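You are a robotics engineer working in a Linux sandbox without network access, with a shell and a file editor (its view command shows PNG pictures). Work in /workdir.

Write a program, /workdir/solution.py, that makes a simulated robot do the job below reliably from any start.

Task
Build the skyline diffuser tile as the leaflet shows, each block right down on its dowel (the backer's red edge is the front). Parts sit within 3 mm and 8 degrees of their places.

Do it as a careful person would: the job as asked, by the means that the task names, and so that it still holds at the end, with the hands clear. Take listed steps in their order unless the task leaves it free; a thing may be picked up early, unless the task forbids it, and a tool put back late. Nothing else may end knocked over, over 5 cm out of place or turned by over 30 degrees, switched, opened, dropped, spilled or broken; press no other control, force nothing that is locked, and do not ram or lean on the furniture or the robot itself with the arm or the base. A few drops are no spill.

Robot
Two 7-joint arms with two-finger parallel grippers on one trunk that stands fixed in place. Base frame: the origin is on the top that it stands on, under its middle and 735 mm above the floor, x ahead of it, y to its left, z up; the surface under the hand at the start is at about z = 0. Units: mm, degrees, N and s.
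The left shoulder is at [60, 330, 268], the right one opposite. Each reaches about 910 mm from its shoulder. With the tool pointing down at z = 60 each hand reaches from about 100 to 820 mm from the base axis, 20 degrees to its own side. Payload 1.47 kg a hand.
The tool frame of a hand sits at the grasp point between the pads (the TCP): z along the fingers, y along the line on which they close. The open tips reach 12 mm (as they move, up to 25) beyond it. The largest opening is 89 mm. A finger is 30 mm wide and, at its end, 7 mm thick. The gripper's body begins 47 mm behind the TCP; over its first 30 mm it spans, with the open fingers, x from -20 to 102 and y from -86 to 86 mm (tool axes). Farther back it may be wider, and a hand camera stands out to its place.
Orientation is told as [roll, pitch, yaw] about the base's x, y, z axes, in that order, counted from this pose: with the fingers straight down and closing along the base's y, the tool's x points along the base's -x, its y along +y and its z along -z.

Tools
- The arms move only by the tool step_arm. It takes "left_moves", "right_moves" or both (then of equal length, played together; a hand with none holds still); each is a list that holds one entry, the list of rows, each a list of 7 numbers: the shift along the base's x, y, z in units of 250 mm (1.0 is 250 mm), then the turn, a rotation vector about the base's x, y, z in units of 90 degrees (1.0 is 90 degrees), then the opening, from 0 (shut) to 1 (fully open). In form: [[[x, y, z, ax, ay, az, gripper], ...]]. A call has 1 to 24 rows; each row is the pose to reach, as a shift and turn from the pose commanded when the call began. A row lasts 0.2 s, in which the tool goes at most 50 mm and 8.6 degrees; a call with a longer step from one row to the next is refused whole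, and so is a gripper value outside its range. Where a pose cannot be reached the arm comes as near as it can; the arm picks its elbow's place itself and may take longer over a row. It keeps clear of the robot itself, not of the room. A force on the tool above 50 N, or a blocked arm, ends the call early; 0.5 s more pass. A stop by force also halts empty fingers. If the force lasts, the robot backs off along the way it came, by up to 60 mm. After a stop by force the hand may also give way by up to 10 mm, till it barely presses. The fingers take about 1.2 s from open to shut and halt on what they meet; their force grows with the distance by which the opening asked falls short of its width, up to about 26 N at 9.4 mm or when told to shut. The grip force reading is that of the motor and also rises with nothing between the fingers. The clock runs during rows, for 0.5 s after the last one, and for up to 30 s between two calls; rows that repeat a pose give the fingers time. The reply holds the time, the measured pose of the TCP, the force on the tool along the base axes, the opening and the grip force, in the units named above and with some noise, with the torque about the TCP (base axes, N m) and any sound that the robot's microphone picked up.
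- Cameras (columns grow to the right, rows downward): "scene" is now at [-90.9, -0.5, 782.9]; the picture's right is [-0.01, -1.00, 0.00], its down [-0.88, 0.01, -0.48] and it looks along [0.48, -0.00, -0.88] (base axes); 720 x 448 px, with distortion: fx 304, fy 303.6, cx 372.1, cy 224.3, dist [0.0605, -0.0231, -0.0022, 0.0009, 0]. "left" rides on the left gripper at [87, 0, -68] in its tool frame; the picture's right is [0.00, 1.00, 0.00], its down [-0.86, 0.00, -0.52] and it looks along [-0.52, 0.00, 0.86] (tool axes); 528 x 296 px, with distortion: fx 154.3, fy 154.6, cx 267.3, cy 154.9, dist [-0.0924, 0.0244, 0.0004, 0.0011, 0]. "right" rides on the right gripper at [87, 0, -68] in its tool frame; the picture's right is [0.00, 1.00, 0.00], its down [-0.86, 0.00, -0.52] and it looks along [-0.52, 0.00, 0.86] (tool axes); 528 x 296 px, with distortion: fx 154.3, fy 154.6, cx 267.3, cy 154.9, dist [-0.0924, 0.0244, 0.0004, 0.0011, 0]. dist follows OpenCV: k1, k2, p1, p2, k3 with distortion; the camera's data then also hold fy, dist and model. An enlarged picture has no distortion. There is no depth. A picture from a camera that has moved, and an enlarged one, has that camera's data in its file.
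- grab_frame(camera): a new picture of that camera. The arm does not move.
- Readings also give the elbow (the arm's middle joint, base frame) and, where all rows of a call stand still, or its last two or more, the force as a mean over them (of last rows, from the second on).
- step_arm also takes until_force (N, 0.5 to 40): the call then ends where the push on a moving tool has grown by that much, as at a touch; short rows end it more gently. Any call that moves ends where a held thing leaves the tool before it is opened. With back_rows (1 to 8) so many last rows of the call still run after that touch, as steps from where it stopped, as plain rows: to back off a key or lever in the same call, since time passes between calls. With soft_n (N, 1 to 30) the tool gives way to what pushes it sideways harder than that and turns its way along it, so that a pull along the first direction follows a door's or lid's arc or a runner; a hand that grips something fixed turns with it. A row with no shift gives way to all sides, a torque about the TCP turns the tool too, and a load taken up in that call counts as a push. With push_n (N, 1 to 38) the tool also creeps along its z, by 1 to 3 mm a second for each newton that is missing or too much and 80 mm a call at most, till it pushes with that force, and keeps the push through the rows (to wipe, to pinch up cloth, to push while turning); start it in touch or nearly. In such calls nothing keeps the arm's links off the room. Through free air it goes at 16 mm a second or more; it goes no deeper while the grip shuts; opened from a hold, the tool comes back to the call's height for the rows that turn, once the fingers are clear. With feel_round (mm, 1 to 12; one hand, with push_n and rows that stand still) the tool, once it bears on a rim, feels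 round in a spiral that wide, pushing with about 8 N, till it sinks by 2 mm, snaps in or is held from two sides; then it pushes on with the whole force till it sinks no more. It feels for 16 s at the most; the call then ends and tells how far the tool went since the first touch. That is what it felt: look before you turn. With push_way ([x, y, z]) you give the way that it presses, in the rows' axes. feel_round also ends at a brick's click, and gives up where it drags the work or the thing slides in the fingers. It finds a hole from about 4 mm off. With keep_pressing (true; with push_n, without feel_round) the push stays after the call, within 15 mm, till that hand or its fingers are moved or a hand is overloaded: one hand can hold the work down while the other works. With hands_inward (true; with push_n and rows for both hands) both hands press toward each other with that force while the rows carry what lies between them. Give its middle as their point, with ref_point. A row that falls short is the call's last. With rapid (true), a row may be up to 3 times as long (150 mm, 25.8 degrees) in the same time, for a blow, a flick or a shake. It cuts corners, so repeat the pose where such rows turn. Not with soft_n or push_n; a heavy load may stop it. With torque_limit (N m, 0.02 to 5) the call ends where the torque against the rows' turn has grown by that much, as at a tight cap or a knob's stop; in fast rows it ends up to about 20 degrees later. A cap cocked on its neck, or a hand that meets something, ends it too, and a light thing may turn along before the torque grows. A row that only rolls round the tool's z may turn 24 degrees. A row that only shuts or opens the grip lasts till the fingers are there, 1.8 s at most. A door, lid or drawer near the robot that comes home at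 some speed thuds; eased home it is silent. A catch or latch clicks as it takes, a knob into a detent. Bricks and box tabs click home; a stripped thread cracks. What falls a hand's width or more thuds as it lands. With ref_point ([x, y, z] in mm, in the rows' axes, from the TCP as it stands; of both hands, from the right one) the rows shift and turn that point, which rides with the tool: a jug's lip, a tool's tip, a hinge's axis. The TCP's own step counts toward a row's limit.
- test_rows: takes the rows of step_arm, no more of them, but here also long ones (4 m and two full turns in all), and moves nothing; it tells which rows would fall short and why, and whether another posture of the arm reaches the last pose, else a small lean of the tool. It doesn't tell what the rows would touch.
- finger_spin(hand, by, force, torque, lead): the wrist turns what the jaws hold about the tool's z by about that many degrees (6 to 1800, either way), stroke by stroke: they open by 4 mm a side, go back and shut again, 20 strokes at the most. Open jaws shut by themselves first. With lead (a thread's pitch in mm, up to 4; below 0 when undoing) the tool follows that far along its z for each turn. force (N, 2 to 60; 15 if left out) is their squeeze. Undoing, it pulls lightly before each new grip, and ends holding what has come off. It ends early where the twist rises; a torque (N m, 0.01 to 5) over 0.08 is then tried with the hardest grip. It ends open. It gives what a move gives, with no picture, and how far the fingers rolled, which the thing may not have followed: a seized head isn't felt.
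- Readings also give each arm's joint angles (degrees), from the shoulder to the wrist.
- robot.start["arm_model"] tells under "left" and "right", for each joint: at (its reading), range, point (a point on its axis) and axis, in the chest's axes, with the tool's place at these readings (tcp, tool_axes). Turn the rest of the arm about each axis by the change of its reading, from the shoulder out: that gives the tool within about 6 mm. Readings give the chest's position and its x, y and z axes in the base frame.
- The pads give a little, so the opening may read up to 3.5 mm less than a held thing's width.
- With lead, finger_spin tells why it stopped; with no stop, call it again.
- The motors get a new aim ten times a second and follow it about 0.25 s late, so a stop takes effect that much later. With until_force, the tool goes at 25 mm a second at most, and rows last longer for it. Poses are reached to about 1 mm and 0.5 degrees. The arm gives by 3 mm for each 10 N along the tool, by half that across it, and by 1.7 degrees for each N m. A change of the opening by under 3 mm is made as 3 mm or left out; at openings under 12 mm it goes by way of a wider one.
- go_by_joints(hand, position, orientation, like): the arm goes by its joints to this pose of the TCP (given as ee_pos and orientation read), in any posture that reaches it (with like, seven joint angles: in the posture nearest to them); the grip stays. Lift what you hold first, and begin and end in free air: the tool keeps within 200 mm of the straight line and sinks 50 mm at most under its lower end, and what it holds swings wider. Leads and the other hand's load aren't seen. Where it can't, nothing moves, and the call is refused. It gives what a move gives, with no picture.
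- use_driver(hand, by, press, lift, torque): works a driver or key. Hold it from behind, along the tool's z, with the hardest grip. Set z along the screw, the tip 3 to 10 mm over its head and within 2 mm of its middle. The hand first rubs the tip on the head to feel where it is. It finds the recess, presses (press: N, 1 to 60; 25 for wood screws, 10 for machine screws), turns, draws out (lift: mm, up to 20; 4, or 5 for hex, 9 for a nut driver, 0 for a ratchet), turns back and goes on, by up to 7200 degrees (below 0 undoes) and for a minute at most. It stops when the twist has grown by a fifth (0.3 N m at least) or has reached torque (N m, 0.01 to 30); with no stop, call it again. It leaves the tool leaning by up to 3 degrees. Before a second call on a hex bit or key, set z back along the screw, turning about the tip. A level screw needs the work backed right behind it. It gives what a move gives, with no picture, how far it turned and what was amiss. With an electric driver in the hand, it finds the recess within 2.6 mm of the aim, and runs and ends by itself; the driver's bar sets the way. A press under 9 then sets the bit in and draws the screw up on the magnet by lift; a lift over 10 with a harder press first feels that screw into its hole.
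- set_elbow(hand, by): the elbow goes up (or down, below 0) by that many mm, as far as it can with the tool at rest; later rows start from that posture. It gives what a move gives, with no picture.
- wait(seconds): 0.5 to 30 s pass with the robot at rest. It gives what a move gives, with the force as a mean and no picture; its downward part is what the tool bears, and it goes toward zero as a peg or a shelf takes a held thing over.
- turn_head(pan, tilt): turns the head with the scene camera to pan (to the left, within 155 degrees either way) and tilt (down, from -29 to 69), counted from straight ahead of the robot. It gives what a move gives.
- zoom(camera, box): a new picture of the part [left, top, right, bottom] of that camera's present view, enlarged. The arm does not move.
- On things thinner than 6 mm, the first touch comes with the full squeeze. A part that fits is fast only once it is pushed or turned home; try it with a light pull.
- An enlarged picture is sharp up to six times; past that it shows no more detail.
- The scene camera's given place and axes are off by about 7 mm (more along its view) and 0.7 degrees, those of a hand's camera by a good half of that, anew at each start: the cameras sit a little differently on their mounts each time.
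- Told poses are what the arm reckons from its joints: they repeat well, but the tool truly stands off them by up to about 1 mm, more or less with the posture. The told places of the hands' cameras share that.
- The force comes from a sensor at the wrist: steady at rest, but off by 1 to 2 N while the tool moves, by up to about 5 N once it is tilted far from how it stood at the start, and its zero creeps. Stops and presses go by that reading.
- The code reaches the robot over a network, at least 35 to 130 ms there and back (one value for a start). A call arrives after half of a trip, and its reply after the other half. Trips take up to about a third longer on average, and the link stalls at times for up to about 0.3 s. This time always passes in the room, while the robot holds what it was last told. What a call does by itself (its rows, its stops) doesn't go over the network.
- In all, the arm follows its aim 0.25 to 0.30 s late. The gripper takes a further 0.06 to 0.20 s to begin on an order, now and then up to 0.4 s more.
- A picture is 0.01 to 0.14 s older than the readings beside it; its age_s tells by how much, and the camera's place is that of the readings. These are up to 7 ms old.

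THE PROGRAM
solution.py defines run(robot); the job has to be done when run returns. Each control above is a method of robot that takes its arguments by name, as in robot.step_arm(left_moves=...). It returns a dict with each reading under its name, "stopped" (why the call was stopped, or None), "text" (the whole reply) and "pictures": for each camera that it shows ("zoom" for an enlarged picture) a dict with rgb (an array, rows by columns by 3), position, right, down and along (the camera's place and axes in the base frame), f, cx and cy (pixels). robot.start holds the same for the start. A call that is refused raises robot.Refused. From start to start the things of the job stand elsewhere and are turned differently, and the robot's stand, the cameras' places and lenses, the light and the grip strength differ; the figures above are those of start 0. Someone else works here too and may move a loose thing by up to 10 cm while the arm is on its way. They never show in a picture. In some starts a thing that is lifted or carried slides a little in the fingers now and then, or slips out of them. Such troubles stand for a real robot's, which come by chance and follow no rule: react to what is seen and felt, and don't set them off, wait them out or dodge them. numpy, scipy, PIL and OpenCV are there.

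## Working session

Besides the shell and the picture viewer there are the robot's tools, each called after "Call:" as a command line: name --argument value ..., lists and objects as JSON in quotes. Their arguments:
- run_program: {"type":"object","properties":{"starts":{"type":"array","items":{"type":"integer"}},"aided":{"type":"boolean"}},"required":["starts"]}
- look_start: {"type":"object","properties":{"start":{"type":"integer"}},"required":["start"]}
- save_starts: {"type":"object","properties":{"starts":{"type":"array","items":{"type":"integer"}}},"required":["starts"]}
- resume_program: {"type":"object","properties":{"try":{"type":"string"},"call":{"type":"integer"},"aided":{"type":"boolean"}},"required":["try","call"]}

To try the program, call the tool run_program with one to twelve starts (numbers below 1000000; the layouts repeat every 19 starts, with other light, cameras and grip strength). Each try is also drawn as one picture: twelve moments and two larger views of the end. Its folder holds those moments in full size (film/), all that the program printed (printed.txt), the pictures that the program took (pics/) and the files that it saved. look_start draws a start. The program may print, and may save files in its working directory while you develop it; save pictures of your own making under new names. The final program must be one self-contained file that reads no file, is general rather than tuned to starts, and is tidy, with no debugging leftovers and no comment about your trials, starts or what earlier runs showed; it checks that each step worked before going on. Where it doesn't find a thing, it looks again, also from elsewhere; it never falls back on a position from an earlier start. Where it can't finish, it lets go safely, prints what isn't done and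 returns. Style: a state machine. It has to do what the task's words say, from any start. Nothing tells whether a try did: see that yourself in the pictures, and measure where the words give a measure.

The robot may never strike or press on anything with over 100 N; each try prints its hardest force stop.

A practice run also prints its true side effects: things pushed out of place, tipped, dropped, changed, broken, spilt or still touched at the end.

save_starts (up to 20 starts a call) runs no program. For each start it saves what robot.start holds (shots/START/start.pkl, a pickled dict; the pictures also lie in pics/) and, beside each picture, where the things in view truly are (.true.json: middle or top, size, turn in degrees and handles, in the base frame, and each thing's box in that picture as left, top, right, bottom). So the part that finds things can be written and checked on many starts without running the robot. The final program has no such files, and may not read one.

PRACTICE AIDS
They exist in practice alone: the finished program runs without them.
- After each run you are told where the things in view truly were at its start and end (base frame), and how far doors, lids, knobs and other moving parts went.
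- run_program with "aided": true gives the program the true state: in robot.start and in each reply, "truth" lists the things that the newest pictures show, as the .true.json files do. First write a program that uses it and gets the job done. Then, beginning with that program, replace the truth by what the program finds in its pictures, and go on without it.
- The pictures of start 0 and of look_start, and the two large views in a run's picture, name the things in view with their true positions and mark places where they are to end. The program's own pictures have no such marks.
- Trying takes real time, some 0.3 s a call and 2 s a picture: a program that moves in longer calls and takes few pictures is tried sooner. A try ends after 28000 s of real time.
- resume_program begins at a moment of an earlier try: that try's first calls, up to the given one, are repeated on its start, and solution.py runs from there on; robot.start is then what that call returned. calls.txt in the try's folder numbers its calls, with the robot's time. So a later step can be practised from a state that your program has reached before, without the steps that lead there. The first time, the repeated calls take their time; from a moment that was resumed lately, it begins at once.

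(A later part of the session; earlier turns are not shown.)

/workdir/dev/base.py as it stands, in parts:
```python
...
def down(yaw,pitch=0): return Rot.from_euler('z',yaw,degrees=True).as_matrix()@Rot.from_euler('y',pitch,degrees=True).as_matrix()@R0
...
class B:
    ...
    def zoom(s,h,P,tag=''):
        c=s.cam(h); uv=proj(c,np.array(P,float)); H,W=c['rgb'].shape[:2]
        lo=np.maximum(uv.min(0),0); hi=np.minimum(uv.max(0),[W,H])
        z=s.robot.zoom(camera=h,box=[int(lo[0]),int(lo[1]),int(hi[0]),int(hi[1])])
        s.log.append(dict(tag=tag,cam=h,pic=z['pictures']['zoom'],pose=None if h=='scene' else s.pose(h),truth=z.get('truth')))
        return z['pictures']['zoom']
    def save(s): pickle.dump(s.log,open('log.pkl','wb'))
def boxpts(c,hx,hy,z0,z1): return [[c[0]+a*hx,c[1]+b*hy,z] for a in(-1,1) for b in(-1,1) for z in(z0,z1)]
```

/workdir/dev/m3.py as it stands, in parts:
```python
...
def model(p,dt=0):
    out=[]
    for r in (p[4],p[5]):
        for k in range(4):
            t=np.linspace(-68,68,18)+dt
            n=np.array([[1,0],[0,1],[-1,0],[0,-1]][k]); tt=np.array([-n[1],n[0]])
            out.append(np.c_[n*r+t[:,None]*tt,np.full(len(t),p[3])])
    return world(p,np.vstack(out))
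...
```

Call:
run_program --starts '[28,29,25]' --aided true

```text
start 28: the program ran to its end; ended at 74 s after 72 calls; force stops 0; side effects: none; picture: runs/005_start28/film.png
truly, at the start (base frame, mm): three-inch tile block middle [256.0, 265.0, 38.0], turned -101.0 degrees; one-inch tile block middle [156.0, 226.0, 13.0], turned -91.0 degrees; four-inch tile block middle [334.0, 253.0, 51.0], turned -98.0 degrees; two-inch tile block middle [122.0, 167.0, 25.0], turned -97.0 degrees; four-inch tile block middle [301.0, -259.0, 51.0], turned -108.0 degrees; two-inch tile block middle [22.0, -185.0, 25.0], turned -100.0 degrees; three-inch tile block middle [216.0, -251.0, 38.0], turned -94.0 degrees; one-inch tile block middle [67.0, -95.0, 13.0], turned -83.0 degrees; one-inch tile block middle [294.0, 167.0, 13.0], turned -96.0 degrees; three-inch tile block middle [337.0, 315.0, 38.0], turned -99.0 degrees; two-inch tile block middle [354.0, 164.0, 25.0], turned -86.0 degrees; four-inch tile block middle [458.0, 235.0, 51.0], turned -69.0 degrees; two-inch tile block middle [330.0, -175.0, 25.0], turned -93.0 degrees; four-inch tile block middle [326.0, -325.0, 51.0], turned -104.0 degrees; one-inch tile block middle [170.0, -175.0, 13.0], turned -96.0 degrees; three-inch tile block middle [245.0, -342.0, 38.0], turned -102.0 degrees
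truly, at the end (base frame, mm): three-inch tile block middle [256.0, 265.0, 38.0], turned -101.0 degrees; one-inch tile block middle [156.0, 226.0, 13.0], turned -91.0 degrees; four-inch tile block middle [334.0, 253.0, 51.0], turned -98.0 degrees; two-inch tile block middle [122.0, 167.0, 25.0], turned -97.0 degrees; four-inch tile block middle [301.0, -259.0, 51.0], turned -108.0 degrees; two-inch tile block middle [22.0, -185.0, 25.0], turned -100.0 degrees; three-inch tile block middle [216.0, -251.0, 38.0], turned -94.0 degrees; one-inch tile block middle [67.0, -95.0, 13.0], turned -83.0 degrees; one-inch tile block middle [294.0, 167.0, 13.0], turned -96.0 degrees; three-inch tile block middle [337.0, 315.0, 38.0], turned -99.0 degrees; two-inch tile block middle [354.0, 164.0, 25.0], turned -86.0 degrees; four-inch tile block middle [458.0, 235.0, 51.0], turned -69.0 degrees; two-inch tile block middle [330.0, -175.0, 25.0], turned -93.0 degrees; four-inch tile block middle [326.0, -325.0, 51.0], turned -104.0 degrees; one-inch tile block middle [170.0, -175.0, 13.0], turned -96.0 degrees; three-inch tile block middle [245.0, -342.0, 38.0], turned -102.0 degrees
STOP stopped in row 2 (left hand): the arm was blocked (forearm on something outside); the commanded pose is now the measured one

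start 29: the program ran to its end; ended at 71 s after 66 calls; force stops 0; side effects: none; picture: runs/005_start29/film.png
truly, at the start (base frame, mm): three-inch tile block middle [357.0, 169.0, 38.0], turned -87.0 degrees; one-inch tile block middle [271.0, 84.0, 13.0], turned -107.0 degrees; four-inch tile block middle [445.0, 170.0, 51.0], turned -95.0 degrees; two-inch tile block middle [166.0, 40.0, 25.0], turned -104.0 degrees; four-inch tile block middle [427.0, -339.0, 51.0], turned -108.0 degrees; two-inch tile block middle [115.0, -241.0, 25.0], turned -74.0 degrees; three-inch tile block middle [316.0, -339.0, 38.0], turned 34.0 degrees; one-inch tile block middle [126.0, -177.0, 13.0], turned -81.0 degrees; one-inch tile block middle [378.0, 98.0, 13.0], turned -137.0 degrees; three-inch tile block middle [324.0, 280.0, 38.0], turned -88.0 degrees; two-inch tile block middle [447.0, 78.0, 25.0], turned -111.0 degrees; four-inch tile block middle [457.0, 269.0, 51.0], turned -136.0 degrees; two-inch tile block middle [453.0, -231.0, 25.0], turned -117.0 degrees; four-inch tile block middle [382.0, -466.0, 51.0], turned -99.0 degrees; one-inch tile block middle [386.0, -273.0, 13.0], turned -69.0 degrees; three-inch tile block middle [301.0, -420.0, 38.0], turned -96.0 degrees
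truly, at the end (base frame, mm): three-inch tile block middle [357.0, 169.0, 38.0], turned -87.0 degrees; one-inch tile block middle [271.0, 84.0, 13.0], turned -107.0 degrees; four-inch tile block middle [445.0, 170.0, 51.0], turned -95.0 degrees; two-inch tile block middle [166.0, 40.0, 25.0], turned -104.0 degrees; four-inch tile block middle [427.0, -339.0, 51.0], turned -108.0 degrees; two-inch tile block middle [115.0, -241.0, 25.0], turned -74.0 degrees; three-inch tile block middle [316.0, -339.0, 38.0], turned 34.0 degrees; one-inch tile block middle [126.0, -177.0, 13.0], turned -81.0 degrees; one-inch tile block middle [378.0, 98.0, 13.0], turned -137.0 degrees; three-inch tile block middle [324.0, 280.0, 38.0], turned -88.0 degrees; two-inch tile block middle [447.0, 78.0, 25.0], turned -111.0 degrees; four-inch tile block middle [457.0, 269.0, 51.0], turned -136.0 degrees; two-inch tile block middle [453.0, -231.0, 25.0], turned -117.0 degrees; four-inch tile block middle [382.0, -466.0, 51.0], turned -99.0 degrees; one-inch tile block middle [386.0, -273.0, 13.0], turned -69.0 degrees; three-inch tile block middle [301.0, -420.0, 38.0], turned -96.0 degrees
STOP stopped in row 4 (left hand): the arm was blocked (forearm on something outside); the commanded pose is now the measured one
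STOP stopped in row 9 (left hand): the arm was blocked (forearm on something outside); the commanded pose is now the measured one
STOP stopped in row 2 (left hand): the arm was blocked; the commanded pose is now the measured one
STOP stopped in row 2 (left hand): the arm was blocked (forearm on something outside); the commanded pose is now the measured one
STOP stopped in row 2 (left hand): the arm was blocked (forearm on something outside); the commanded pose is now the measured one
STOP stopped in row 3 (left hand): the arm was blocked (forearm on something outside); the commanded pose is now the measured one
STOP stopped in row 6 (left hand): the arm was blocked (forearm on something outside); the commanded pose is now the measured one

start 25: the program ran to its end; ended at 78 s after 70 calls; force stops 0; side effects: none; picture: runs/005_start25/film.png
truly, at the start (base frame, mm): three-inch tile block middle [332.0, 319.0, 38.0], turned -84.0 degrees; one-inch tile block middle [124.0, 143.0, 13.0], turned 161.0 degrees; four-inch tile block middle [451.0, 246.0, 51.0], turned -101.0 degrees; two-inch tile block middle [140.0, 253.0, 25.0], turned -121.0 degrees; four-inch tile block middle [367.0, -210.0, 51.0], turned -99.0 degrees; two-inch tile block middle [101.0, -151.0, 25.0], turned -111.0 degrees; three-inch tile block middle [285.0, -188.0, 38.0], turned 99.0 degrees; one-inch tile block middle [207.0, -102.0, 13.0], turned -93.0 degrees; one-inch tile block middle [324.0, 198.0, 13.0], turned -91.0 degrees; three-inch tile block middle [363.0, 454.0, 38.0], turned 133.0 degrees; two-inch tile block middle [382.0, 220.0, 25.0], turned -79.0 degrees; four-inch tile block middle [464.0, 398.0, 51.0], turned -80.0 degrees; two-inch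 tile block middle [347.0, -97.0, 25.0], turned 174.0 degrees; four-inch tile block middle [355.0, -315.0, 51.0], turned -115.0 degrees; one-inch tile block middle [278.0, -127.0, 13.0], turned -76.0 degrees; three-inch tile block middle [179.0, -289.0, 38.0], turned -90.0 degrees
truly, at the end (base frame, mm): three-inch tile block middle [332.0, 319.0, 38.0], turned -84.0 degrees; one-inch tile block middle [124.0, 143.0, 13.0], turned 161.0 degrees; four-inch tile block middle [451.0, 246.0, 51.0], turned -101.0 degrees; two-inch tile block middle [140.0, 253.0, 25.0], turned -121.0 degrees; four-inch tile block middle [367.0, -210.0, 51.0], turned -99.0 degrees; two-inch tile block middle [101.0, -151.0, 25.0], turned -111.0 degrees; three-inch tile block middle [285.0, -188.0, 38.0], turned 99.0 degrees; one-inch tile block middle [207.0, -102.0, 13.0], turned -93.0 degrees; one-inch tile block middle [324.0, 198.0, 13.0], turned -91.0 degrees; three-inch tile block middle [363.0, 454.0, 38.0], turned 133.0 degrees; two-inch tile block middle [382.0, 220.0, 25.0], turned -79.0 degrees; four-inch tile block middle [464.0, 398.0, 51.0], turned -80.0 degrees; two-inch tile block middle [347.0, -97.0, 25.0], turned 174.0 degrees; four-inch tile block middle [355.0, -315.0, 51.0], turned -115.0 degrees; one-inch tile block middle [278.0, -127.0, 13.0], turned -76.0 degrees; three-inch tile block middle [179.0, -289.0, 38.0], turned -90.0 degrees
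```

```bash
cd /workdir/dev; cat > so.py <<'EOF'
import pickle,sys,numpy as np
for o in pickle.load(open(sys.argv[1]+'/out.pkl','rb')):
    if o[0] in('txt','refused'): print(o)
    elif o[0]=='test':
        if sys.argv[2] in ('t',): print(o[1:5],o[5]['text'][:260])
    elif o[0]!='target':
        h=o[0].split()[1]; r=o[1]
        if h==sys.argv[2]: print(o[0],np.int32(r[h+'_ee_pos']),int(r[h+'_orientation'][2]),np.int32(r[h+'_elbow']),np.int32(r[h+'_joint angles']),'STOP' if r['stopped'] else '')
EOF
python3 so.py ../runs/005_start29 left;python3 so.py ../runs/005_start28 left; python3 so.py ../runs/005_start28 right;  python3 so.py ../runs/005_start28 t | tail -n 14
```

```text
park left [438 121 278] 0 [149 438 531] [ -70   30  113  117  -29   77 -127] STOP
elbow left [438 121 278] 0 [106 392 555] [ -87   18  123  118  -16   72 -138] 
('txt', 'stops so far: 1')
('txt', 'stops so far: 1')
cal left [380   0 149] 0 [ 89 259 555] [ -77   -6  121  126    7   50 -139] 
cal left [325  55 150] 89 [100 369 560] [-87  15 133 141 -14  49 -33] 
cal left [270   0 149] 179 [ 85 336 564] [-92  10 150 140  -6  48  62] 
look left [310 117 160] 121 [ 83 445 541] [-95  29 137 149 -24  56   1] STOP
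look left [311 118 159] 118 [ 85 445 541] [-94  29 137 149 -24  56  -1] STOP
look left [311 119 158] 116 [ 86 444 541] [-94  29 136 149 -25  57  -2] STOP
look left [314 123 156] 112 [ 77 433 546] [-99  27 140 149 -22  55  -8] STOP
look left [378  97 150] 42 [125 394 551] [-76  19 114 138 -23  52 -82] 
look left [426 148 150] 9 [138 422 540] [ -74   24  103  135  -29   54 -121] STOP
look left [446  77 150] 68 [152 335 551] [-35  12  71 125 -14  51 -66] 
look left [457 269 149] 44 [ 70 280 561] [ -45  -11   53  137   12   49 -136] 
park left [400 290 330] 0 [-25 328 553] [   1  -26    4  125    2   81 -175] 
park left [399 290 329] 0 [-10 407 546] [  36  -29  -22  125  -11   82 -162] 
elbow left [399 290 329] 0 [-18 375 551] [  22  -27  -12  125   -5   81 -167] 
('txt', 'head pan, tilt: [4.1, 66.4]')
('txt', 'head pan, tilt: [4.1, 66.4]')
cal left [380   0 150] 0 [112 280 556] [  37    3    8  126    0   50 -133] 
cal left [325  55 149] 90 [ 49 323 565] [ 34 -10  12 142   2  48 -45] 
cal left [269   0 150] -180 [ 42 311 565] [ 29 -10  27 140   6  48  52] 
look left [123 166 150] 83 [-98 530 419] [ 55 -69  15 174  14  73 -40] 
look left [154 226 149] 88 [-147  524  355] [ 43 -83   3 179   3  83 -47] 
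look left [256 266 149] -10 [-56 553 426] [  55  -65  -37  169  -34   74 -142] 
look left [258 264 151] -10 [-63 543 435] [  52  -64  -35  169  -32   72 -143] STOP
look left [333 253 149] -7 [  7 500 505] [  60  -43  -44  157  -33   60 -144] 
look left [336 315 149] -8 [-27 512 487] [  53  -48  -48  158  -38   65 -154] 
look left [354 163 149] 3 [ 66 430 548] [  72  -26  -42  149  -22   52 -129] 
look left [458 235 150] 21 [ 94 367 561] [  71  -10  -57  136  -11   49 -136] 
park left [399 290 330] 0 [ 32 492 515] [  67  -40  -42  123  -26   89 -146] 
('txt', 'head pan, tilt: [4.1, 66.4]')
park right [ 399 -290  329] 0 [  50 -520  497] [  75  -46  -46  123  -31   92 -141] 
elbow right [ 399 -289  329] 0 [ -16 -375  552] [  23  -27  -12  125   -5   81 -167] 
('txt', 'head pan, tilt: [4.1, 66.4]')
cal right [380   0 150] 0 [ 111 -281  556] [  37    3    8  126    0   50 -133] 
cal right [325 -55 149] -89 [  51 -323  564] [ 34 -10  11 142   2  48 -46] 
cal right [269   0 150] -180 [  44 -312  565] [ 30 -10  27 140   6  48  52] 
look right [  22 -185  149] -99 [ -67 -594  318] [ 69 -88  32 176  32  91  -8] 
look right [ 67 -94 150] -83 [ -83 -481  480] [ 54 -52  34 165  29  65 -33] 
look right [ 169 -175  150] -95 [-134 -470  444] [ 39 -63  16 173  15  70 -42] 
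look right [ 216 -250  149] -4 [-109 -526  415] [  45  -69  -19  174  -18   75 -132] 
look right [ 245 -342  150] -11 [-157 -483  401] [  29  -71  -32  172  -31   78 -143] 
look right [ 301 -258  149] -18 [ -48 -474  505] [  45  -46  -29  164  -23   60 -125] 
look right [ 325 -325  150] -14 [ -59 -470  502] [  39  -45  -38  161  -30   61 -139] 
look right [ 330 -174  149] -2 [  33 -431  547] [  60  -28  -30  154  -17   52 -133] 
park right [ 400 -289  329] 0 [  11 -460  532] [  56  -35  -36  124  -19   85 -152] 
('left', 122.0, 167.0, 83.0) every row is in reach
('left', 122.0, 167.0, 173.0) every row is in reach
('left', 156.0, 226.0, -1.0) left hand would fall short: row 3 (row 3: joint 2, 4 at its end (1 is at the shoulder); short by 63.0 mm and 0.0 degrees; another posture of the arm reaches the last pose)
('left', 156.0, 226.0, 89.0) left hand would fall short: row 3 (row 3: joint 2, 4 at its end (1 is at the shoulder); short by 65.0 mm and 0.0 degrees; another posture of the arm reaches the last pose)
('left', 156.0, 226.0, 179.0) left hand would fall short: row 3 (row 3: joint 2, 4 at its end (1 is at the shoulder); short by 67.0 mm and 0.0 degrees; another posture of the arm reaches the last pose)
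('right', 22.0, -185.0, -10.0) right hand would fall short: row 3 (row 3: joint 2, 4 at its end (1 is at the shoulder); short by 28.0 mm and 0.0 degrees; another posture of the arm reaches the last pose)
('right', 22.0, -185.0, -100.0) right hand would fall short: row 3 (row 3: joint 2, 4 at its end (1 is at the shoulder); short by 24.0 mm and 0.0 degrees; another posture of the arm reaches the last pose)
('right', 22.0, -185.0, -190.0) right hand would fall short: row 3 (row 3: joint 2, 4 at its end (1 is at the shoulder); short by 24.0 mm and 0.0 degrees; another posture of the arm reaches the last pose)
('right', 67.0, -95.0, 7.0) every row is in reach
('right', 67.0, -95.0, -83.0) every row is in reach
('right', 67.0, -95.0, -173.0) every row is in reach
('right', 170.0, -175.0, -6.0) every row is in reach
('right', 170.0, -175.0, -96.0) every row is in reach
('right', 170.0, -175.0, -186.0) every row is in reach
```

View /workdir/runs/005_start29/film.png

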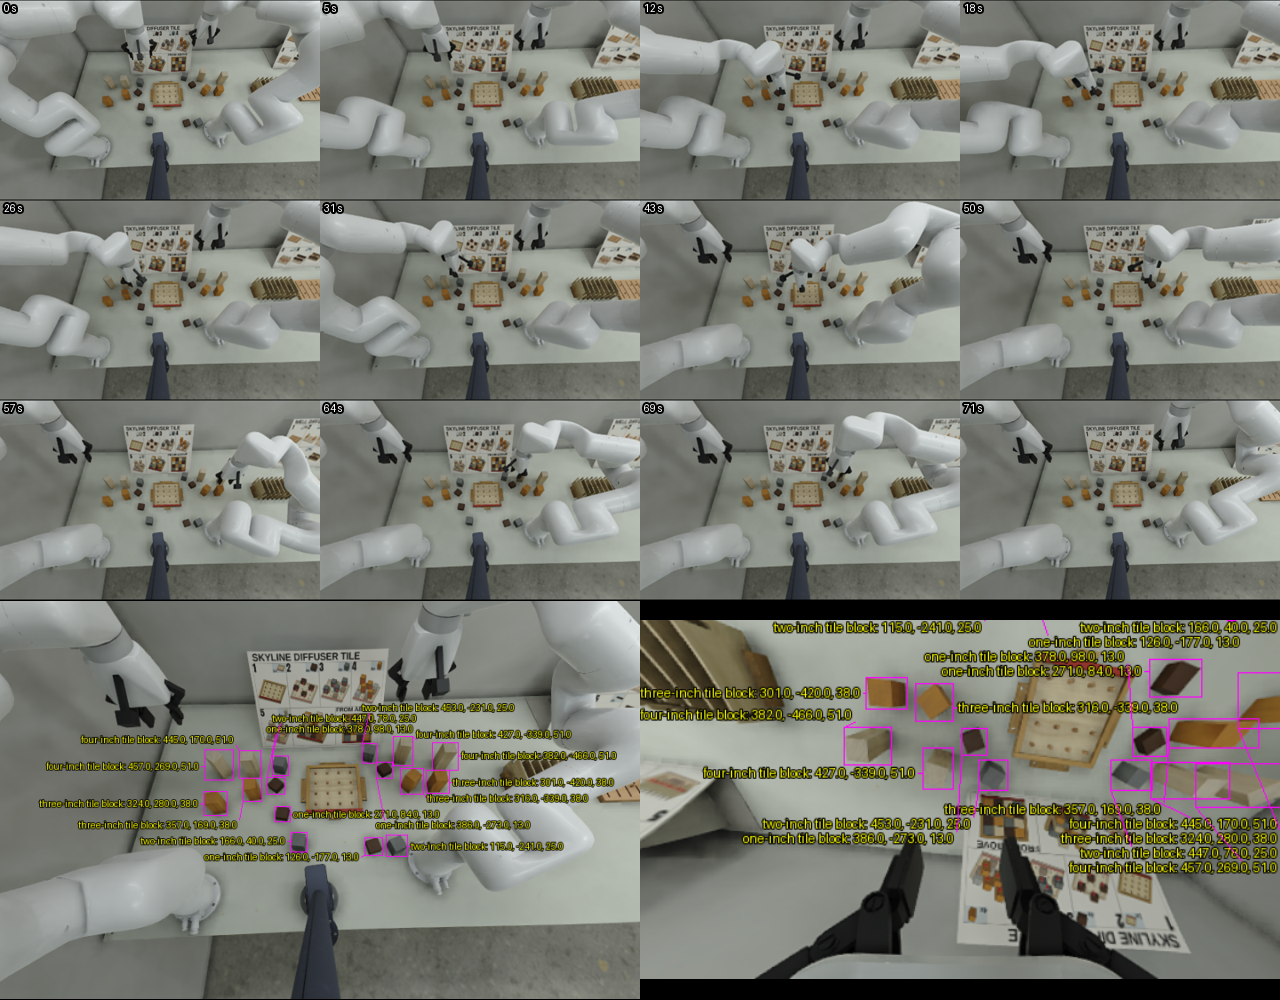

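Call:
save_starts --starts '[19,20,21,22,23,24,25,26,27,28,29,30,31,32,33,34,35,36,37,48]'

```text
shots/19: start.pkl, pics/000_scene.true.json, pics/000_right.true.json, pics/000_left.true.json
shots/20: start.pkl, pics/000_scene.true.json, pics/000_right.true.json, pics/000_left.true.json
shots/21: start.pkl, pics/000_scene.true.json, pics/000_right.true.json, pics/000_left.true.json
shots/22: start.pkl, pics/000_scene.true.json, pics/000_right.true.json, pics/000_left.true.json
shots/23: start.pkl, pics/000_scene.true.json, pics/000_right.true.json, pics/000_left.true.json
shots/24: start.pkl, pics/000_scene.true.json, pics/000_right.true.json, pics/000_left.true.json
shots/25: start.pkl, pics/000_scene.true.json, pics/000_right.true.json, pics/000_left.true.json
shots/26: start.pkl, pics/000_scene.true.json, pics/000_right.true.json, pics/000_left.true.json
shots/27: start.pkl, pics/000_scene.true.json, pics/000_right.true.json, pics/000_left.true.json
shots/28: start.pkl, pics/000_scene.true.json, pics/000_right.true.json, pics/000_left.true.json
shots/29: start.pkl, pics/000_scene.true.json, pics/000_right.true.json, pics/000_left.true.json
shots/30: start.pkl, pics/000_scene.true.json, pics/000_right.true.json, pics/000_left.true.json
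shots/31: start.pkl, pics/000_scene.true.json, pics/000_right.true.json, pics/000_left.true.json
shots/32: start.pkl, pics/000_scene.true.json, pics/000_right.true.json, pics/000_left.true.json
shots/33: start.pkl, pics/000_scene.true.json, pics/000_right.true.json, pics/000_left.true.json
shots/34: start.pkl, pics/000_scene.true.json, pics/000_right.true.json, pics/000_left.true.json
shots/35: start.pkl, pics/000_scene.true.json, pics/000_right.true.json, pics/000_left.true.json
shots/36: start.pkl, pics/000_scene.true.json, pics/000_right.true.json, pics/000_left.true.json
shots/37: start.pkl, pics/000_scene.true.json, pics/000_right.true.json, pics/000_left.true.json
shots/48: start.pkl, pics/000_scene.true.json, pics/000_right.true.json, pics/000_left.true.json
```

```bash
cd /workdir/dev; cat > m7.py <<'EOF'
import pickle, numpy as np, json, os
for i in sorted(map(int,os.listdir('../shots'))):
    s=pickle.load(open(f'../shots/{i}/start.pkl','rb'))
    if i>18 or i in(6,9,10,18): print(i,i%19,*[np.int32(s[h+k]) for h in('left','right') for k in('_ee_pos','_elbow','_joint angles')])
EOF
python3 m7.py
```

```text
6 6 [336 317 347] [ 87 592 405] [  88  -70  -38  126  -39  113 -124] [382 -86 336] [  48 -351  565] [  45  -14   -7  114   -1   80 -141]
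9 9 [369 128 331] [ 25 379 559] [  45  -21  -10  120   -3   80 -143] [ 355 -163  317] [  20 -426  546] [  57  -29  -21  127  -10   80 -139]
10 10 [387  57 347] [ 58 327 566] [  35  -10    4  108    0   81 -140] [ 549 -330  215] [ 141 -425  538] [ -73   21   81  112  -23   65 -162]
18 18 [449 114 244] [ 81 316 565] [  26   -5    2  120    0   65 -151] [ 356 -162  325] [  25 -431  546] [  60  -30  -23  126  -11   81 -138]
19 0 [418 197 279] [ 64 434 547] [  72  -26  -43  126  -18   74 -142] [ 378 -101  318] [  41 -364  562] [  47  -17   -9  119   -3   77 -141]
20 1 [429 174 250] [ 77 406 555] [  74  -20  -45  127  -15   68 -143] [ 368 -132  333] [  37 -401  556] [  58  -23  -20  120   -8   81 -139]
21 2 [395 240 328] [ 41 473 528] [  69  -36  -39  124  -22   85 -142] [ 433 -162  262] [  72 -383  561] [  66  -16  -38  124  -10   69 -146]
22 3 [421 192 251] [ 69 428 548] [  73  -25  -45  129  -19   69 -142] [ 448 -116  257] [  79 -322  565] [  34   -6   -5  118    0   67 -150]
23 4 [401 230 318] [ 46 465 533] [  69  -34  -40  124  -21   83 -142] [ 378 -101  289] [  46 -367  563] [  51  -17  -14  123   -4   73 -140]
24 5 [411 211 325] [ 57 446 541] [  71  -29  -40  121  -19   82 -143] [ 377 -104  346] [  46 -372  561] [  53  -17  -15  114   -4   82 -140]
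25 6 [371 276 321] [ 55 544 475] [  79  -53  -43  128  -33   94 -133] [384 -73 343] [  51 -340  565] [  40  -12   -2  111    0   81 -141]
26 7 [388 252 321] [ 33 485 521] [  68  -39  -39  126  -23   86 -142] [ 375 -111  294] [  42 -379  561] [  53  -19  -16  124   -5   74 -140]
27 8 [420 193 275] [ 66 430 548] [  72  -25  -43  126  -18   73 -143] [ 422 -189  305] [  58 -412  554] [  65  -22  -37  121  -13   77 -146]
28 9 [373 116 332] [ 31 371 561] [  45  -19   -8  119   -3   80 -143] [ 432 -165  253] [ 109 -442  538] [  92  -28  -59  125  -25   72 -134]
29 10 [461  32 247] [206 373 524] [ -36   28   86  106  -29   74 -121] [ 549 -330  216] [ 153 -484  504] [ 104  -36  -89  111  -38   73 -152]
30 11 [430 170 253] [ 56 365 564] [  49  -14  -23  126   -6   67 -151] [ 370 -130  308] [  34 -394  556] [  54  -22  -18  125   -7   76 -140]
31 12 [359 156 318] [ 24 420 549] [  57  -28  -21  126  -10   80 -139] [ 371 -124  326] [  39 -391  558] [  56  -21  -18  121   -6   80 -139]
32 13 [427 179 282] [ 72 414 553] [  73  -22  -43  123  -16   73 -143] [ 441 -137  277] [  80 -360  562] [  66  -12  -36  119   -7   70 -147]
33 14 [373 119 322] [ 28 371 560] [  43  -20   -7  121   -2   78 -143] [ 444 -234  337] [ 101 -477  522] [  89  -35  -55  113  -28   88 -139]
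34 15 [415 203 312] [ 60 440 545] [  71  -28  -41  122  -18   80 -143] [ 373 -119  318] [  40 -387  559] [  56  -21  -18  121   -6   78 -139]
35 16 [378 267 336] [ 14 480 520] [  61  -39  -35  126  -21   88 -146] [ 364 -144  331] [  31 -410  552] [  58  -25  -21  122   -9   81 -139]
36 17 [427 176 243] [ 77 410 553] [  74  -21  -46  128  -16   67 -143] [ 446 -122  268] [  78 -332  565] [  44   -7  -15  118   -2   69 -150]
37 18 [442 134 258] [ 70 335 564] [  40   -8  -12  121   -2   67 -151] [ 408 -217  281] [  68 -476  526] [  78  -35  -47  128  -25   78 -138]
48 10 [513  94 255] [143 299 551] [   6    7   21  104   -2   69 -150] [ 549 -330  255] [ 143 -457  524] [ -77   29   91  107  -30   75 -157]
```

```bash
cd /workdir/dev; cat > kin.py <<'EOF'
import numpy as np, cv2
from base import down
class Chain:
    def __init__(self, model, chest):
        self.at = np.array(model["at"], float)
        self.limits = np.array(model["range"], float)
        self.points = np.array(model["point"], float) + chest
        self.axes = np.array(model["axis"], float)
        self.axes /= np.linalg.norm(self.axes, axis=1)[:, None]
        self.tcp = np.array(model["tcp"], float) + chest
        self.tool = np.array(model["tool_axes"], float).T
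    def forward(self, q):
        R, t, points, axes = np.eye(3), np.zeros(3), [], []
        for point, axis, turn in zip(self.points, self.axes, np.radians(q - self.at)):
            points.append(R @ point + t)
            axes.append(R @ axis)
            R = R @ cv2.Rodrigues(axis * turn)[0]
            t = points[-1] - R @ point
        return np.array(points), np.array(axes), R @ self.tcp + t, R @ self.tool
    def solve(self, p, R, seed, fixed):
        q = np.array(seed, float); free=[i for i in range(7) if i!=fixed]
        for _ in range(60):
            points, axes, at, turned = self.forward(q)
            miss = np.r_[p - at, 200*cv2.Rodrigues(R @ turned.T)[0].ravel()]
            if np.abs(miss).max()<.3: return q
            J = np.vstack([np.cross(axes, at - points).T, 200*axes.T])[:,free]
            step=np.degrees(np.linalg.solve(J.T@J+25*np.eye(6),J.T@miss))
            q[free]+=step*min(1,20/np.abs(step).max())
        return None
if __name__=='__main__':
    import pickle,json
    np.set_printoptions(suppress=True,linewidth=200)
    s=pickle.load(open('../shots/0/start.pkl','rb'))
    ch={h:Chain(s['arm_model'][h],np.array(s['chest position'])) for h in('left','right')}
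    SG={'left':1,'right':-1}
    def opts(h,x,y,z):
        sg=SG[h]; az=np.degrees(np.arctan2(330-sg*y,x-60)); out=[]
        for name,seed,fx in (('std',[az,0,0,130,0,50,-90+az],2),('flip+',[az,0,0,130,168,-50,90+az],4),('flip-',[az,0,0,130,-168,-50,90+az],4)):
            q=ch[h].solve(np.array([x,y,z]),down(90*sg),seed,fx)
            if q is None: out.append((name,None,None)); continue
            m=np.minimum(q-ch[h].limits[:,0],ch[h].limits[:,1]-q)[:6].min()
            out.append((name,m,np.int32(ch[h].forward(q)[0][3]),np.int32(q)))
        return out
    for r in (130,150,180,210,240,270,300,350,400,600,680,700,720):
        print(r,[opts('left',60+r*.707,330-r*.707,z)[0][1:] for z in (35,170)],opts('left',60+r*.707,330-r*.707,35)[1][1:])
    for i in range(19):
        for t in json.load(open(f'../shots/{i}/pics/000_scene.true.json'))['things']:
            x,y=t['centre'][:2]; z=t['size'][2]+6
            rl,rr=np.hypot(x-60,y-330),np.hypot(x-60,y+330)
            if (rl<300 and (rr>660 or x<130)) or (rr<260 and (rl>660 or x<130)): print(i,x,y,z,int(rl),int(rr))
EOF
python3 kin.py | sed 's/np.float64//g; s/array//g; s/, dtype=int32//g' | sed -E 's/([0-9]+\.[0-9])[0-9]+/\1/g'
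```

```text
130 [((-18.9), ([-150,  539,  292]), ([ 44, -95,   0, 199,   0,  75, -45])), ((4.6), ([-144,  534,  340]), ([ 44, -86,   0, 176,   0,  89, -45]))] ((7.0), ([ 77, 347, 564]), ([ 75, -11, -24, 167, 168, -23, 152]))
150 [((-12.5), ([-103,  492,  456]), ([ 44, -60,   0, 193,   0,  47, -45])), ((6.2), ([-135,  524,  381]), ([ 44, -77,   0, 174,   0,  83, -45]))] ((7.0), ([ 89, 332, 564]), ([ 85,  -8, -34, 163, 168, -23, 151]))
180 [((-5.9), ([-44, 434, 526]), ([ 44, -39,   0, 186,   0,  32, -45])), ((9.1), ([-114,  504,  434]), ([ 44, -66,   0, 171,   0,  74, -45]))] ((7.0), ([107, 313, 561]), ([119,  -5, -69, 157, 168, -24, 150]))
210 [((0.1), ([ -4, 393, 551]), ([ 44, -27,   0, 180,   0,  26, -45])), ((12.7), ([-90, 479, 477]), ([ 44, -55,   0, 168,   0,  67, -45]))] ((6.1), ([123, 296, 556]), ([ 168,   -5, -119,  151,  168,  -25,  150]))
240 [((5.9), ([ 26, 363, 562]), ([ 44, -19,   0, 175,   0,  24, -45])), ((16.8), ([-63, 453, 509]), ([ 44, -46,   0, 164,   0,  61, -45]))] ((7.0), ([139, 280, 550]), ([ 12,   9,  36, 145, 168, -27, 149]))
270 [((11.6), ([ 51, 338, 565]), ([ 44, -12,   0, 169,   0,  23, -45])), ((21.3), ([-37, 427, 531]), ([ 44, -37,   0, 159,   0,  58, -45]))] ((7.0), ([155, 265, 542]), ([ 22,  13,  26, 139, 168, -29, 148]))
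300 [((17.4), ([ 72, 317, 565]), ([ 44,  -6,   0, 163,   0,  23, -45])), ((26.1), ([-12, 401, 547]), ([ 44, -30,   0, 154,   0,  55, -45]))] ((7.0), ([169, 252, 533]), ([ 26,  17,  21, 132, 168, -31, 148]))
350 [((27.2), ([102, 287, 559]), ([ 44,   1,   0, 153,   0,  24, -45])), ((34.7), ([ 27, 362, 562]), ([ 44, -19,   0, 146,   0,  52, -45]))] ((7.0), ([192, 230, 515]), ([ 31,  24,  17, 121, 168, -35, 147]))
400 [((37.3), ([128, 261, 549]), ([ 44,   8,   0, 143,   0,  27, -45])), ((44.1), ([ 64, 325, 565]), ([ 44,  -9,   0, 136,   0,  52, -45]))] ((7.0), ([215, 208, 491]), ([ 34,  31,  15, 109, 168, -40, 146]))
600 [((79.4), ([218, 171, 464]), ([ 44,  38,   0,  95,   0,  45, -45])), ((90.1), ([189, 200, 502]), ([ 44,  27,   0,  89,   0,  63, -45]))] (None, None)
680 [((62.8), ([251, 138, 392]), ([ 44,  55,   0,  65,   0,  58, -45])), ((59.2), ([238, 151, 425]), ([ 44,  47,   0,  56,   0,  75, -45]))] (None, None)
700 [((56.8), ([259, 130, 363]), ([ 44,  61,   0,  55,   0,  63, -45])), ((43.5), ([253, 136, 384]), ([ 44,  56,   0,  40,   0,  82, -45]))] (None, None)
720 [((39.9), ([267, 122, 313]), ([ 44,  71,   0,  36,   0,  71, -45])), (None, None)] (None, None)
0 289.0 336.0 82.0 229 704
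0 301.0 -329.0 82.0 701 241
1 310.0 357.0 82.0 251 731
1 195.0 -341.0 82.0 684 135
2 355.0 345.0 82.0 295 736
3 103.0 -159.0 57.0 490 176
3 249.0 -311.0 82.0 668 189
4 111.0 -159.0 57.0 491 178
4 236.0 -342.0 82.0 694 176
5 322.0 400.0 82.0 271 775
6 332.0 319.0 82.0 272 703
6 124.0 143.0 31.0 197 477
6 101.0 -151.0 57.0 482 183
8 313.0 -310.0 57.0 688 253
8 336.0 333.0 82.0 276 718
8 217.0 -351.0 82.0 698 158
9 122.0 167.0 57.0 174 500
9 22.0 -185.0 57.0 516 149
9 67.0 -95.0 31.0 425 235
9 336.0 315.0 82.0 276 701
9 245.0 -342.0 82.0 697 185
10 115.0 -241.0 57.0 573 104
10 316.0 -339.0 82.0 716 256
10 126.0 -177.0 31.0 511 166
10 324.0 280.0 82.0 268 664
10 301.0 -420.0 82.0 787 257
11 317.0 345.0 82.0 257 722
11 304.0 -380.0 108.0 750 249
11 215.0 -352.0 82.0 699 156
12 219.0 -327.0 82.0 675 159
14 229.0 -315.0 82.0 666 169
15 260.0 362.0 82.0 202 720
15 297.0 -361.0 82.0 730 239
16 319.0 332.0 82.0 259 710
16 316.0 -337.0 82.0 714 256
17 242.0 -333.0 82.0 687 182
18 304.0 291.0 82.0 247 667
```

```bash
cd /workdir; (cat dev/base.py; sed -n '/^class Chain/,/^if __name__/p' dev/kin.py | head -n -1) > dev/base2.py; cp dev/base2.py solution.py; cat >> solution.py <<'EOF'
def run(robot):
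    b=B(robot); T=robot.start['truth']; s0=robot.start
    if isinstance(T,dict): T=T.get('things',T)
    SG={'left':1,'right':-1}
    ch={h:Chain(s0['arm_model'][h],np.array(s0['chest position'])) for h in SG}
    def ik(h,p,yaw,flip=0):
        sg=SG[h]; az=np.degrees(np.arctan2(330-sg*p[1],p[0]-60))
        q7=(-180+az+sg*yaw+(180 if flip else 0)+180)%360-180
        return ch[h].solve(np.array(p,float),down(yaw),[az,0,0,130,165*flip,-50 if flip else 50,q7],4 if flip else 2)
    def jump(h,p,yaw,flip=0):
        q=ik(h,p,yaw,flip); t=b.r['time']
        if q is None: print('noik'); return False
        try: b.r=robot.go_by_joints(hand=h,position=[float(v) for v in p],orientation=[0,0,float((yaw+180)%360-180)],like=[float(v) for v in q])
        except robot.Refused as e: print('REF',h,p,yaw,flip,str(e)[:200]); return False
        print(h,np.int32(p),int(yaw),flip,'dt %.1f'%(b.r['time']-t),np.int32(q),np.int32(b.r[h+'_joint angles']),np.int32(b.r[h+'_elbow']),(np.array(b.r[h+'_ee_pos'])-p).round(1),b.r['stopped'] or '', b.r['text'].splitlines()[-1][:150].replace('head pan, tilt',''))
        return True
    for h in SG: jump(h,[420,290*SG[h],330],45*SG[h])
    b.zoom('scene',[[0,0,0],[0,400,0],[600,480,100],[600,0,100]],'L')
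    b.zoom('scene',[[0,0,0],[0,-400,0],[600,-480,100],[600,0,100]],'R')
    b.zoom('scene',[[230,-250,0],[230,250,0],[560,-250,160],[560,250,160]],'leaf')
    C=np.array([*np.mean([t['centre'][:2] for t in T],0),15]); C[0]+=10
    for h in SG:
        s=SG[h]
        for yaw,off,z,fl in [(0,55,160,0),(90,55,160,0),(180,55,160,0),(90,55,230,0),(0,55,200,1),(0,55,200,-1),(0,55,200,0)]:
            yaw*=s
            u=np.array([np.cos(np.radians(yaw)),np.sin(np.radians(yaw)),0])
            p=C+u*off; p[2]=z
            if jump(h,p,yaw,fl): b.zoom(h,boxpts(C,115,115,0,25),'cal%d'%fl)
        for t in T:
            x,y=t['centre'][:2]
            if np.hypot(x-60,y+330)<170 and x<130:
                for k in range(4):
                    yaw=t['yaw']%90+90*k
                    if not jump(h,[x,y,190],yaw,1 if h=='right' else 0): continue
                    q=robot.test_rows(**{h+'_moves':[[[0,0,(t['size'][2]+6-190)/250,0,0,0,.6]]]}); print('   ',q['text'][:200])
        jump(h,[420,290*SG[h],330],45*SG[h])
    b.save()
EOF
```

```text
(no output)
```

Call:
run_program --starts '[29]' --aided true

```text
start 29: the program ran to its end; ended at 85 s after 55 calls; force stops 0; side effects: none; picture: runs/007_start29/film.png
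truly, at the start (base frame, mm): three-inch tile block middle [357.0, 169.0, 38.0], turned -87.0 degrees; one-inch tile block middle [271.0, 84.0, 13.0], turned -107.0 degrees; four-inch tile block middle [445.0, 170.0, 51.0], turned -95.0 degrees; two-inch tile block middle [166.0, 40.0, 25.0], turned -104.0 degrees; four-inch tile block middle [427.0, -339.0, 51.0], turned -108.0 degrees; two-inch tile block middle [115.0, -241.0, 25.0], turned -74.0 degrees; three-inch tile block middle [316.0, -339.0, 38.0], turned 34.0 degrees; one-inch tile block middle [126.0, -177.0, 13.0], turned -81.0 degrees; one-inch tile block middle [378.0, 98.0, 13.0], turned -137.0 degrees; three-inch tile block middle [324.0, 280.0, 38.0], turned -88.0 degrees; two-inch tile block middle [447.0, 78.0, 25.0], turned -111.0 degrees; four-inch tile block middle [457.0, 269.0, 51.0], turned -136.0 degrees; two-inch tile block middle [453.0, -231.0, 25.0], turned -117.0 degrees; four-inch tile block middle [382.0, -466.0, 51.0], turned -99.0 degrees; one-inch tile block middle [386.0, -273.0, 13.0], turned -69.0 degrees; three-inch tile block middle [301.0, -420.0, 38.0], turned -96.0 degrees
truly, at the end (base frame, mm): three-inch tile block middle [357.0, 169.0, 38.0], turned -87.0 degrees; one-inch tile block middle [271.0, 84.0, 13.0], turned -107.0 degrees; four-inch tile block middle [445.0, 170.0, 51.0], turned -95.0 degrees; two-inch tile block middle [166.0, 40.0, 25.0], turned -104.0 degrees; four-inch tile block middle [427.0, -339.0, 51.0], turned -108.0 degrees; two-inch tile block middle [115.0, -241.0, 25.0], turned -74.0 degrees; three-inch tile block middle [316.0, -339.0, 38.0], turned 34.0 degrees; one-inch tile block middle [126.0, -177.0, 13.0], turned -81.0 degrees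; one-inch tile block middle [378.0, 98.0, 13.0], turned -137.0 degrees; three-inch tile block middle [324.0, 280.0, 38.0], turned -88.0 degrees; two-inch tile block middle [447.0, 78.0, 25.0], turned -111.0 degrees; four-inch tile block middle [457.0, 269.0, 51.0], turned -136.0 degrees; two-inch tile block middle [453.0, -231.0, 25.0], turned -117.0 degrees; four-inch tile block middle [382.0, -466.0, 51.0], turned -99.0 degrees; one-inch tile block middle [386.0, -273.0, 13.0], turned -69.0 degrees; three-inch tile block middle [301.0, -420.0, 38.0], turned -96.0 degrees
ing moved
REF left [126.0, -177.0, 190] 189.0 0 it found no way there; nothing moved
REF left [126.0, -177.0, 190] 279.0 0 it found no way there; nothing moved
left [420 290 330] 45 0 dt 2.7 [   6  -22    0  122    0   80 -128] [   7  -22    0  122    0   80 -128] [ -4 339 559] [ 0.8 -1.1  0.3]  : [-7.8, 62.7]
right [399 -81 160] 0 0 dt 2.1 [  36   -4    0  133    0   50 -143] [  34   -4    1  133    0   50 -143] [  84 -312  564] [ 0.6 -0.8  0.1]  : [-7.8, 62.7]
right [ 344 -136  160] -90 0 dt 2.5 [ 34 -19   0 148   0  50 -55] [ 32 -19   1 148   0  50 -56] [  19 -354  561] [ 0.1 -0.9 -0.1]  : [-7.8, 62.7]
right [289 -81 160] -180 0 dt 3.0 [ 47 -20   0 149   0  51  47] [ 45 -20   2 149   0  51  46] [  20 -366  561] [ 0.2 -0.7  0.2]  : [-7.8, 62.7]
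right [ 344 -136  230] -90 0 dt 3.6 [ 34 -24   0 140   0  64 -55] [ 34 -24   0 140   0  64 -56] [  -1 -372  556] [-0.4 -0.6 -0.5]  : [-7.8, 62.7]
right [399 -81 200] 0 1 dt 4.1 [ 10  24  35  94 165 -65  49] [ 11  24  34  94 165 -65  49] [ 210 -270  517] [-0.   0.6  0. ]  : [-7.8, 62.7]
right [399 -81 200] 0 -1 dt 7.2 [  62   24  -35   94 -165  -65   22] [  60   23  -32   94 -165  -65   23] [ 163 -207  517] [ 0.2 -0.1 -0.5]  : [-7.8, 62.7]
right [399 -81 200] 0 0 dt 4.0 [  36   -7    0  129    0   57 -143] [  36   -7    0  129    0   57 -143] [  70 -320  564] [-0.2  0.3 -0.2]  : [-7.8, 62.7]
REF right [115.0, -241.0, 190] 16.0 1 it found no way there; nothing moved
REF right [115.0, -241.0, 190] 106.0 1 it found no way there; nothing moved
REF right [115.0, -241.0, 190] 196.0 1 it found no way there; nothing moved
REF right [115.0, -241.0, 190] 286.0 1 it found no way there; nothing moved
right [ 126 -177  190] 9 1 dt 5.5 [105 -32 -24 150 165 -60  82] [111 -34 -28 150 162 -61  87] [ 129 -438  537] [-0.3 -0.2 -0.3]  : [-7.8, 62.7]
    every row is in reach
right [ 126 -177  190] 99 1 dt 2.7 [105 -32 -24 150 165 -60  -7] [103 -31 -23 150 166 -60  -9] [ 105 -434  543] [-0.2  0.1 -0.3]  : [-7.8, 62.7]
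    every row is in reach
right [ 126 -177  190] 189 1 dt 2.5 [105 -32 -24 150 165 -60 -97] [105 -32 -24 150 165 -60 -97] [ 111 -435  542] [-0.1 -0.1 -0.6]  : [-7.8, 62.7]
    every row is in reach
right [ 126 -177  190] 279 1 dt 6.0 [105 -32 -24 150 165 -60 172] [ 99 -30 -21 150 167 -59 168] [  96 -433  544] [ 0.1  0.1 -0.1]  : [-7.8, 62.7]
    every row is in reach
right [ 420 -290  330] -45 0 dt 6.6 [   6  -22    0  122    0   80 -128] [   8  -22   -1  122    0   80 -128] [  -3 -340  557] [0.2 0.  0.6]  : [-7.8, 62.7]
```

```bash
cd /workdir; head -18 runs/007_start29/printed.txt | cut -c1-170
```

```text
left [420 290 330] 45 0 dt 2.5 [   6  -22    0  122    0   80 -128] [   7  -22    0  122    0   80 -128] [ -5 339 558] [-0.4  0.5 -0.3]  : [-7.8, 62.7]
right [ 420 -290  330] -45 0 dt 2.7 [   6  -22    0  122    0   80 -128] [   7  -22    0  122    0   80 -128] [  -4 -339  558] [-0.1  0.6 -0.4]  : [-7.8, 62.7]
left [399 -81 160] 0 0 dt 1.7 [  50   15    0  108    0   55 -129] [  48   16    2  108    0   56 -128] [145 230 535] [-0.1 -0.7 -0.2]  : [-7.8, 62.7]
left [344 -26 160] 90 0 dt 2.6 [ 51   2   0 126   0  51 -38] [ 52   2  -1 126   0  51 -38] [ 98 281 558] [-0.1 -0.1  0.4]  : [-7.8, 62.7]
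left [289 -81 160] 180 0 dt 2.7 [ 60   4   0 123   0  52  60] [ 58   4   2 123   0  52  61] [ 98 264 555] [-0.1  0.2  0.4]  : [-7.8, 62.7]
left [344 -26 230] 90 0 dt 2.8 [ 51  -2   0 119   0  62 -38] [ 50  -2   0 119   0  63 -39] [ 84 300 563] [0.6 0.5 0.4]  : [-7.8, 62.7]
left [399 -81 200] 0 1 dt 4.2 [ 43  51  19  47 165 -83  57] [ 41  51  24  48 161 -83  59] [239 142 412] [-0.4  0.   0.3]  : [-7.8, 62.7]
left [399 -81 200] 0 -1 dt 8.2 [  57   51  -19   47 -165  -83   43] [  59   51  -23   47 -161  -83   41] [211 119 413] [0.3 0.2 0.1]  : [-7.8, 62.7]
left [399 -81 200] 0 0 dt 4.6 [  50   13    0  104    0   61 -129] [  48   13    2  105    0   61 -129] [137 240 541] [-0.1  0.  -0.1]  : [-7.8, 62.7]
REF left [115.0, -241.0, 190] 16.0 0 it found no way there; nothing moved
REF left [115.0, -241.0, 190] 106.0 0 it found no way there; nothing moved
REF left [115.0, -241.0, 190] 196.0 0 it found no way there; nothing moved
REF left [115.0, -241.0, 190] 286.0 0 it found no way there; nothing moved
REF left [126.0, -177.0, 190] 9.0 0 it found no way there; nothing moved
REF left [126.0, -177.0, 190] 99.0 0 it found no way there; nothing moved
REF left [126.0, -177.0, 190] 189.0 0 it found no way there; nothing moved
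REF left [126.0, -177.0, 190] 279.0 0 it found no way there; nothing moved
left [420 290 330] 45 0 dt 2.7 [   6  -22    0  122    0   80 -128] [   7  -22    0  122    0   80 -128] [ -4 339 559] [ 0.8 -1.1  0.3]  : [-7.8, 62.7]
```

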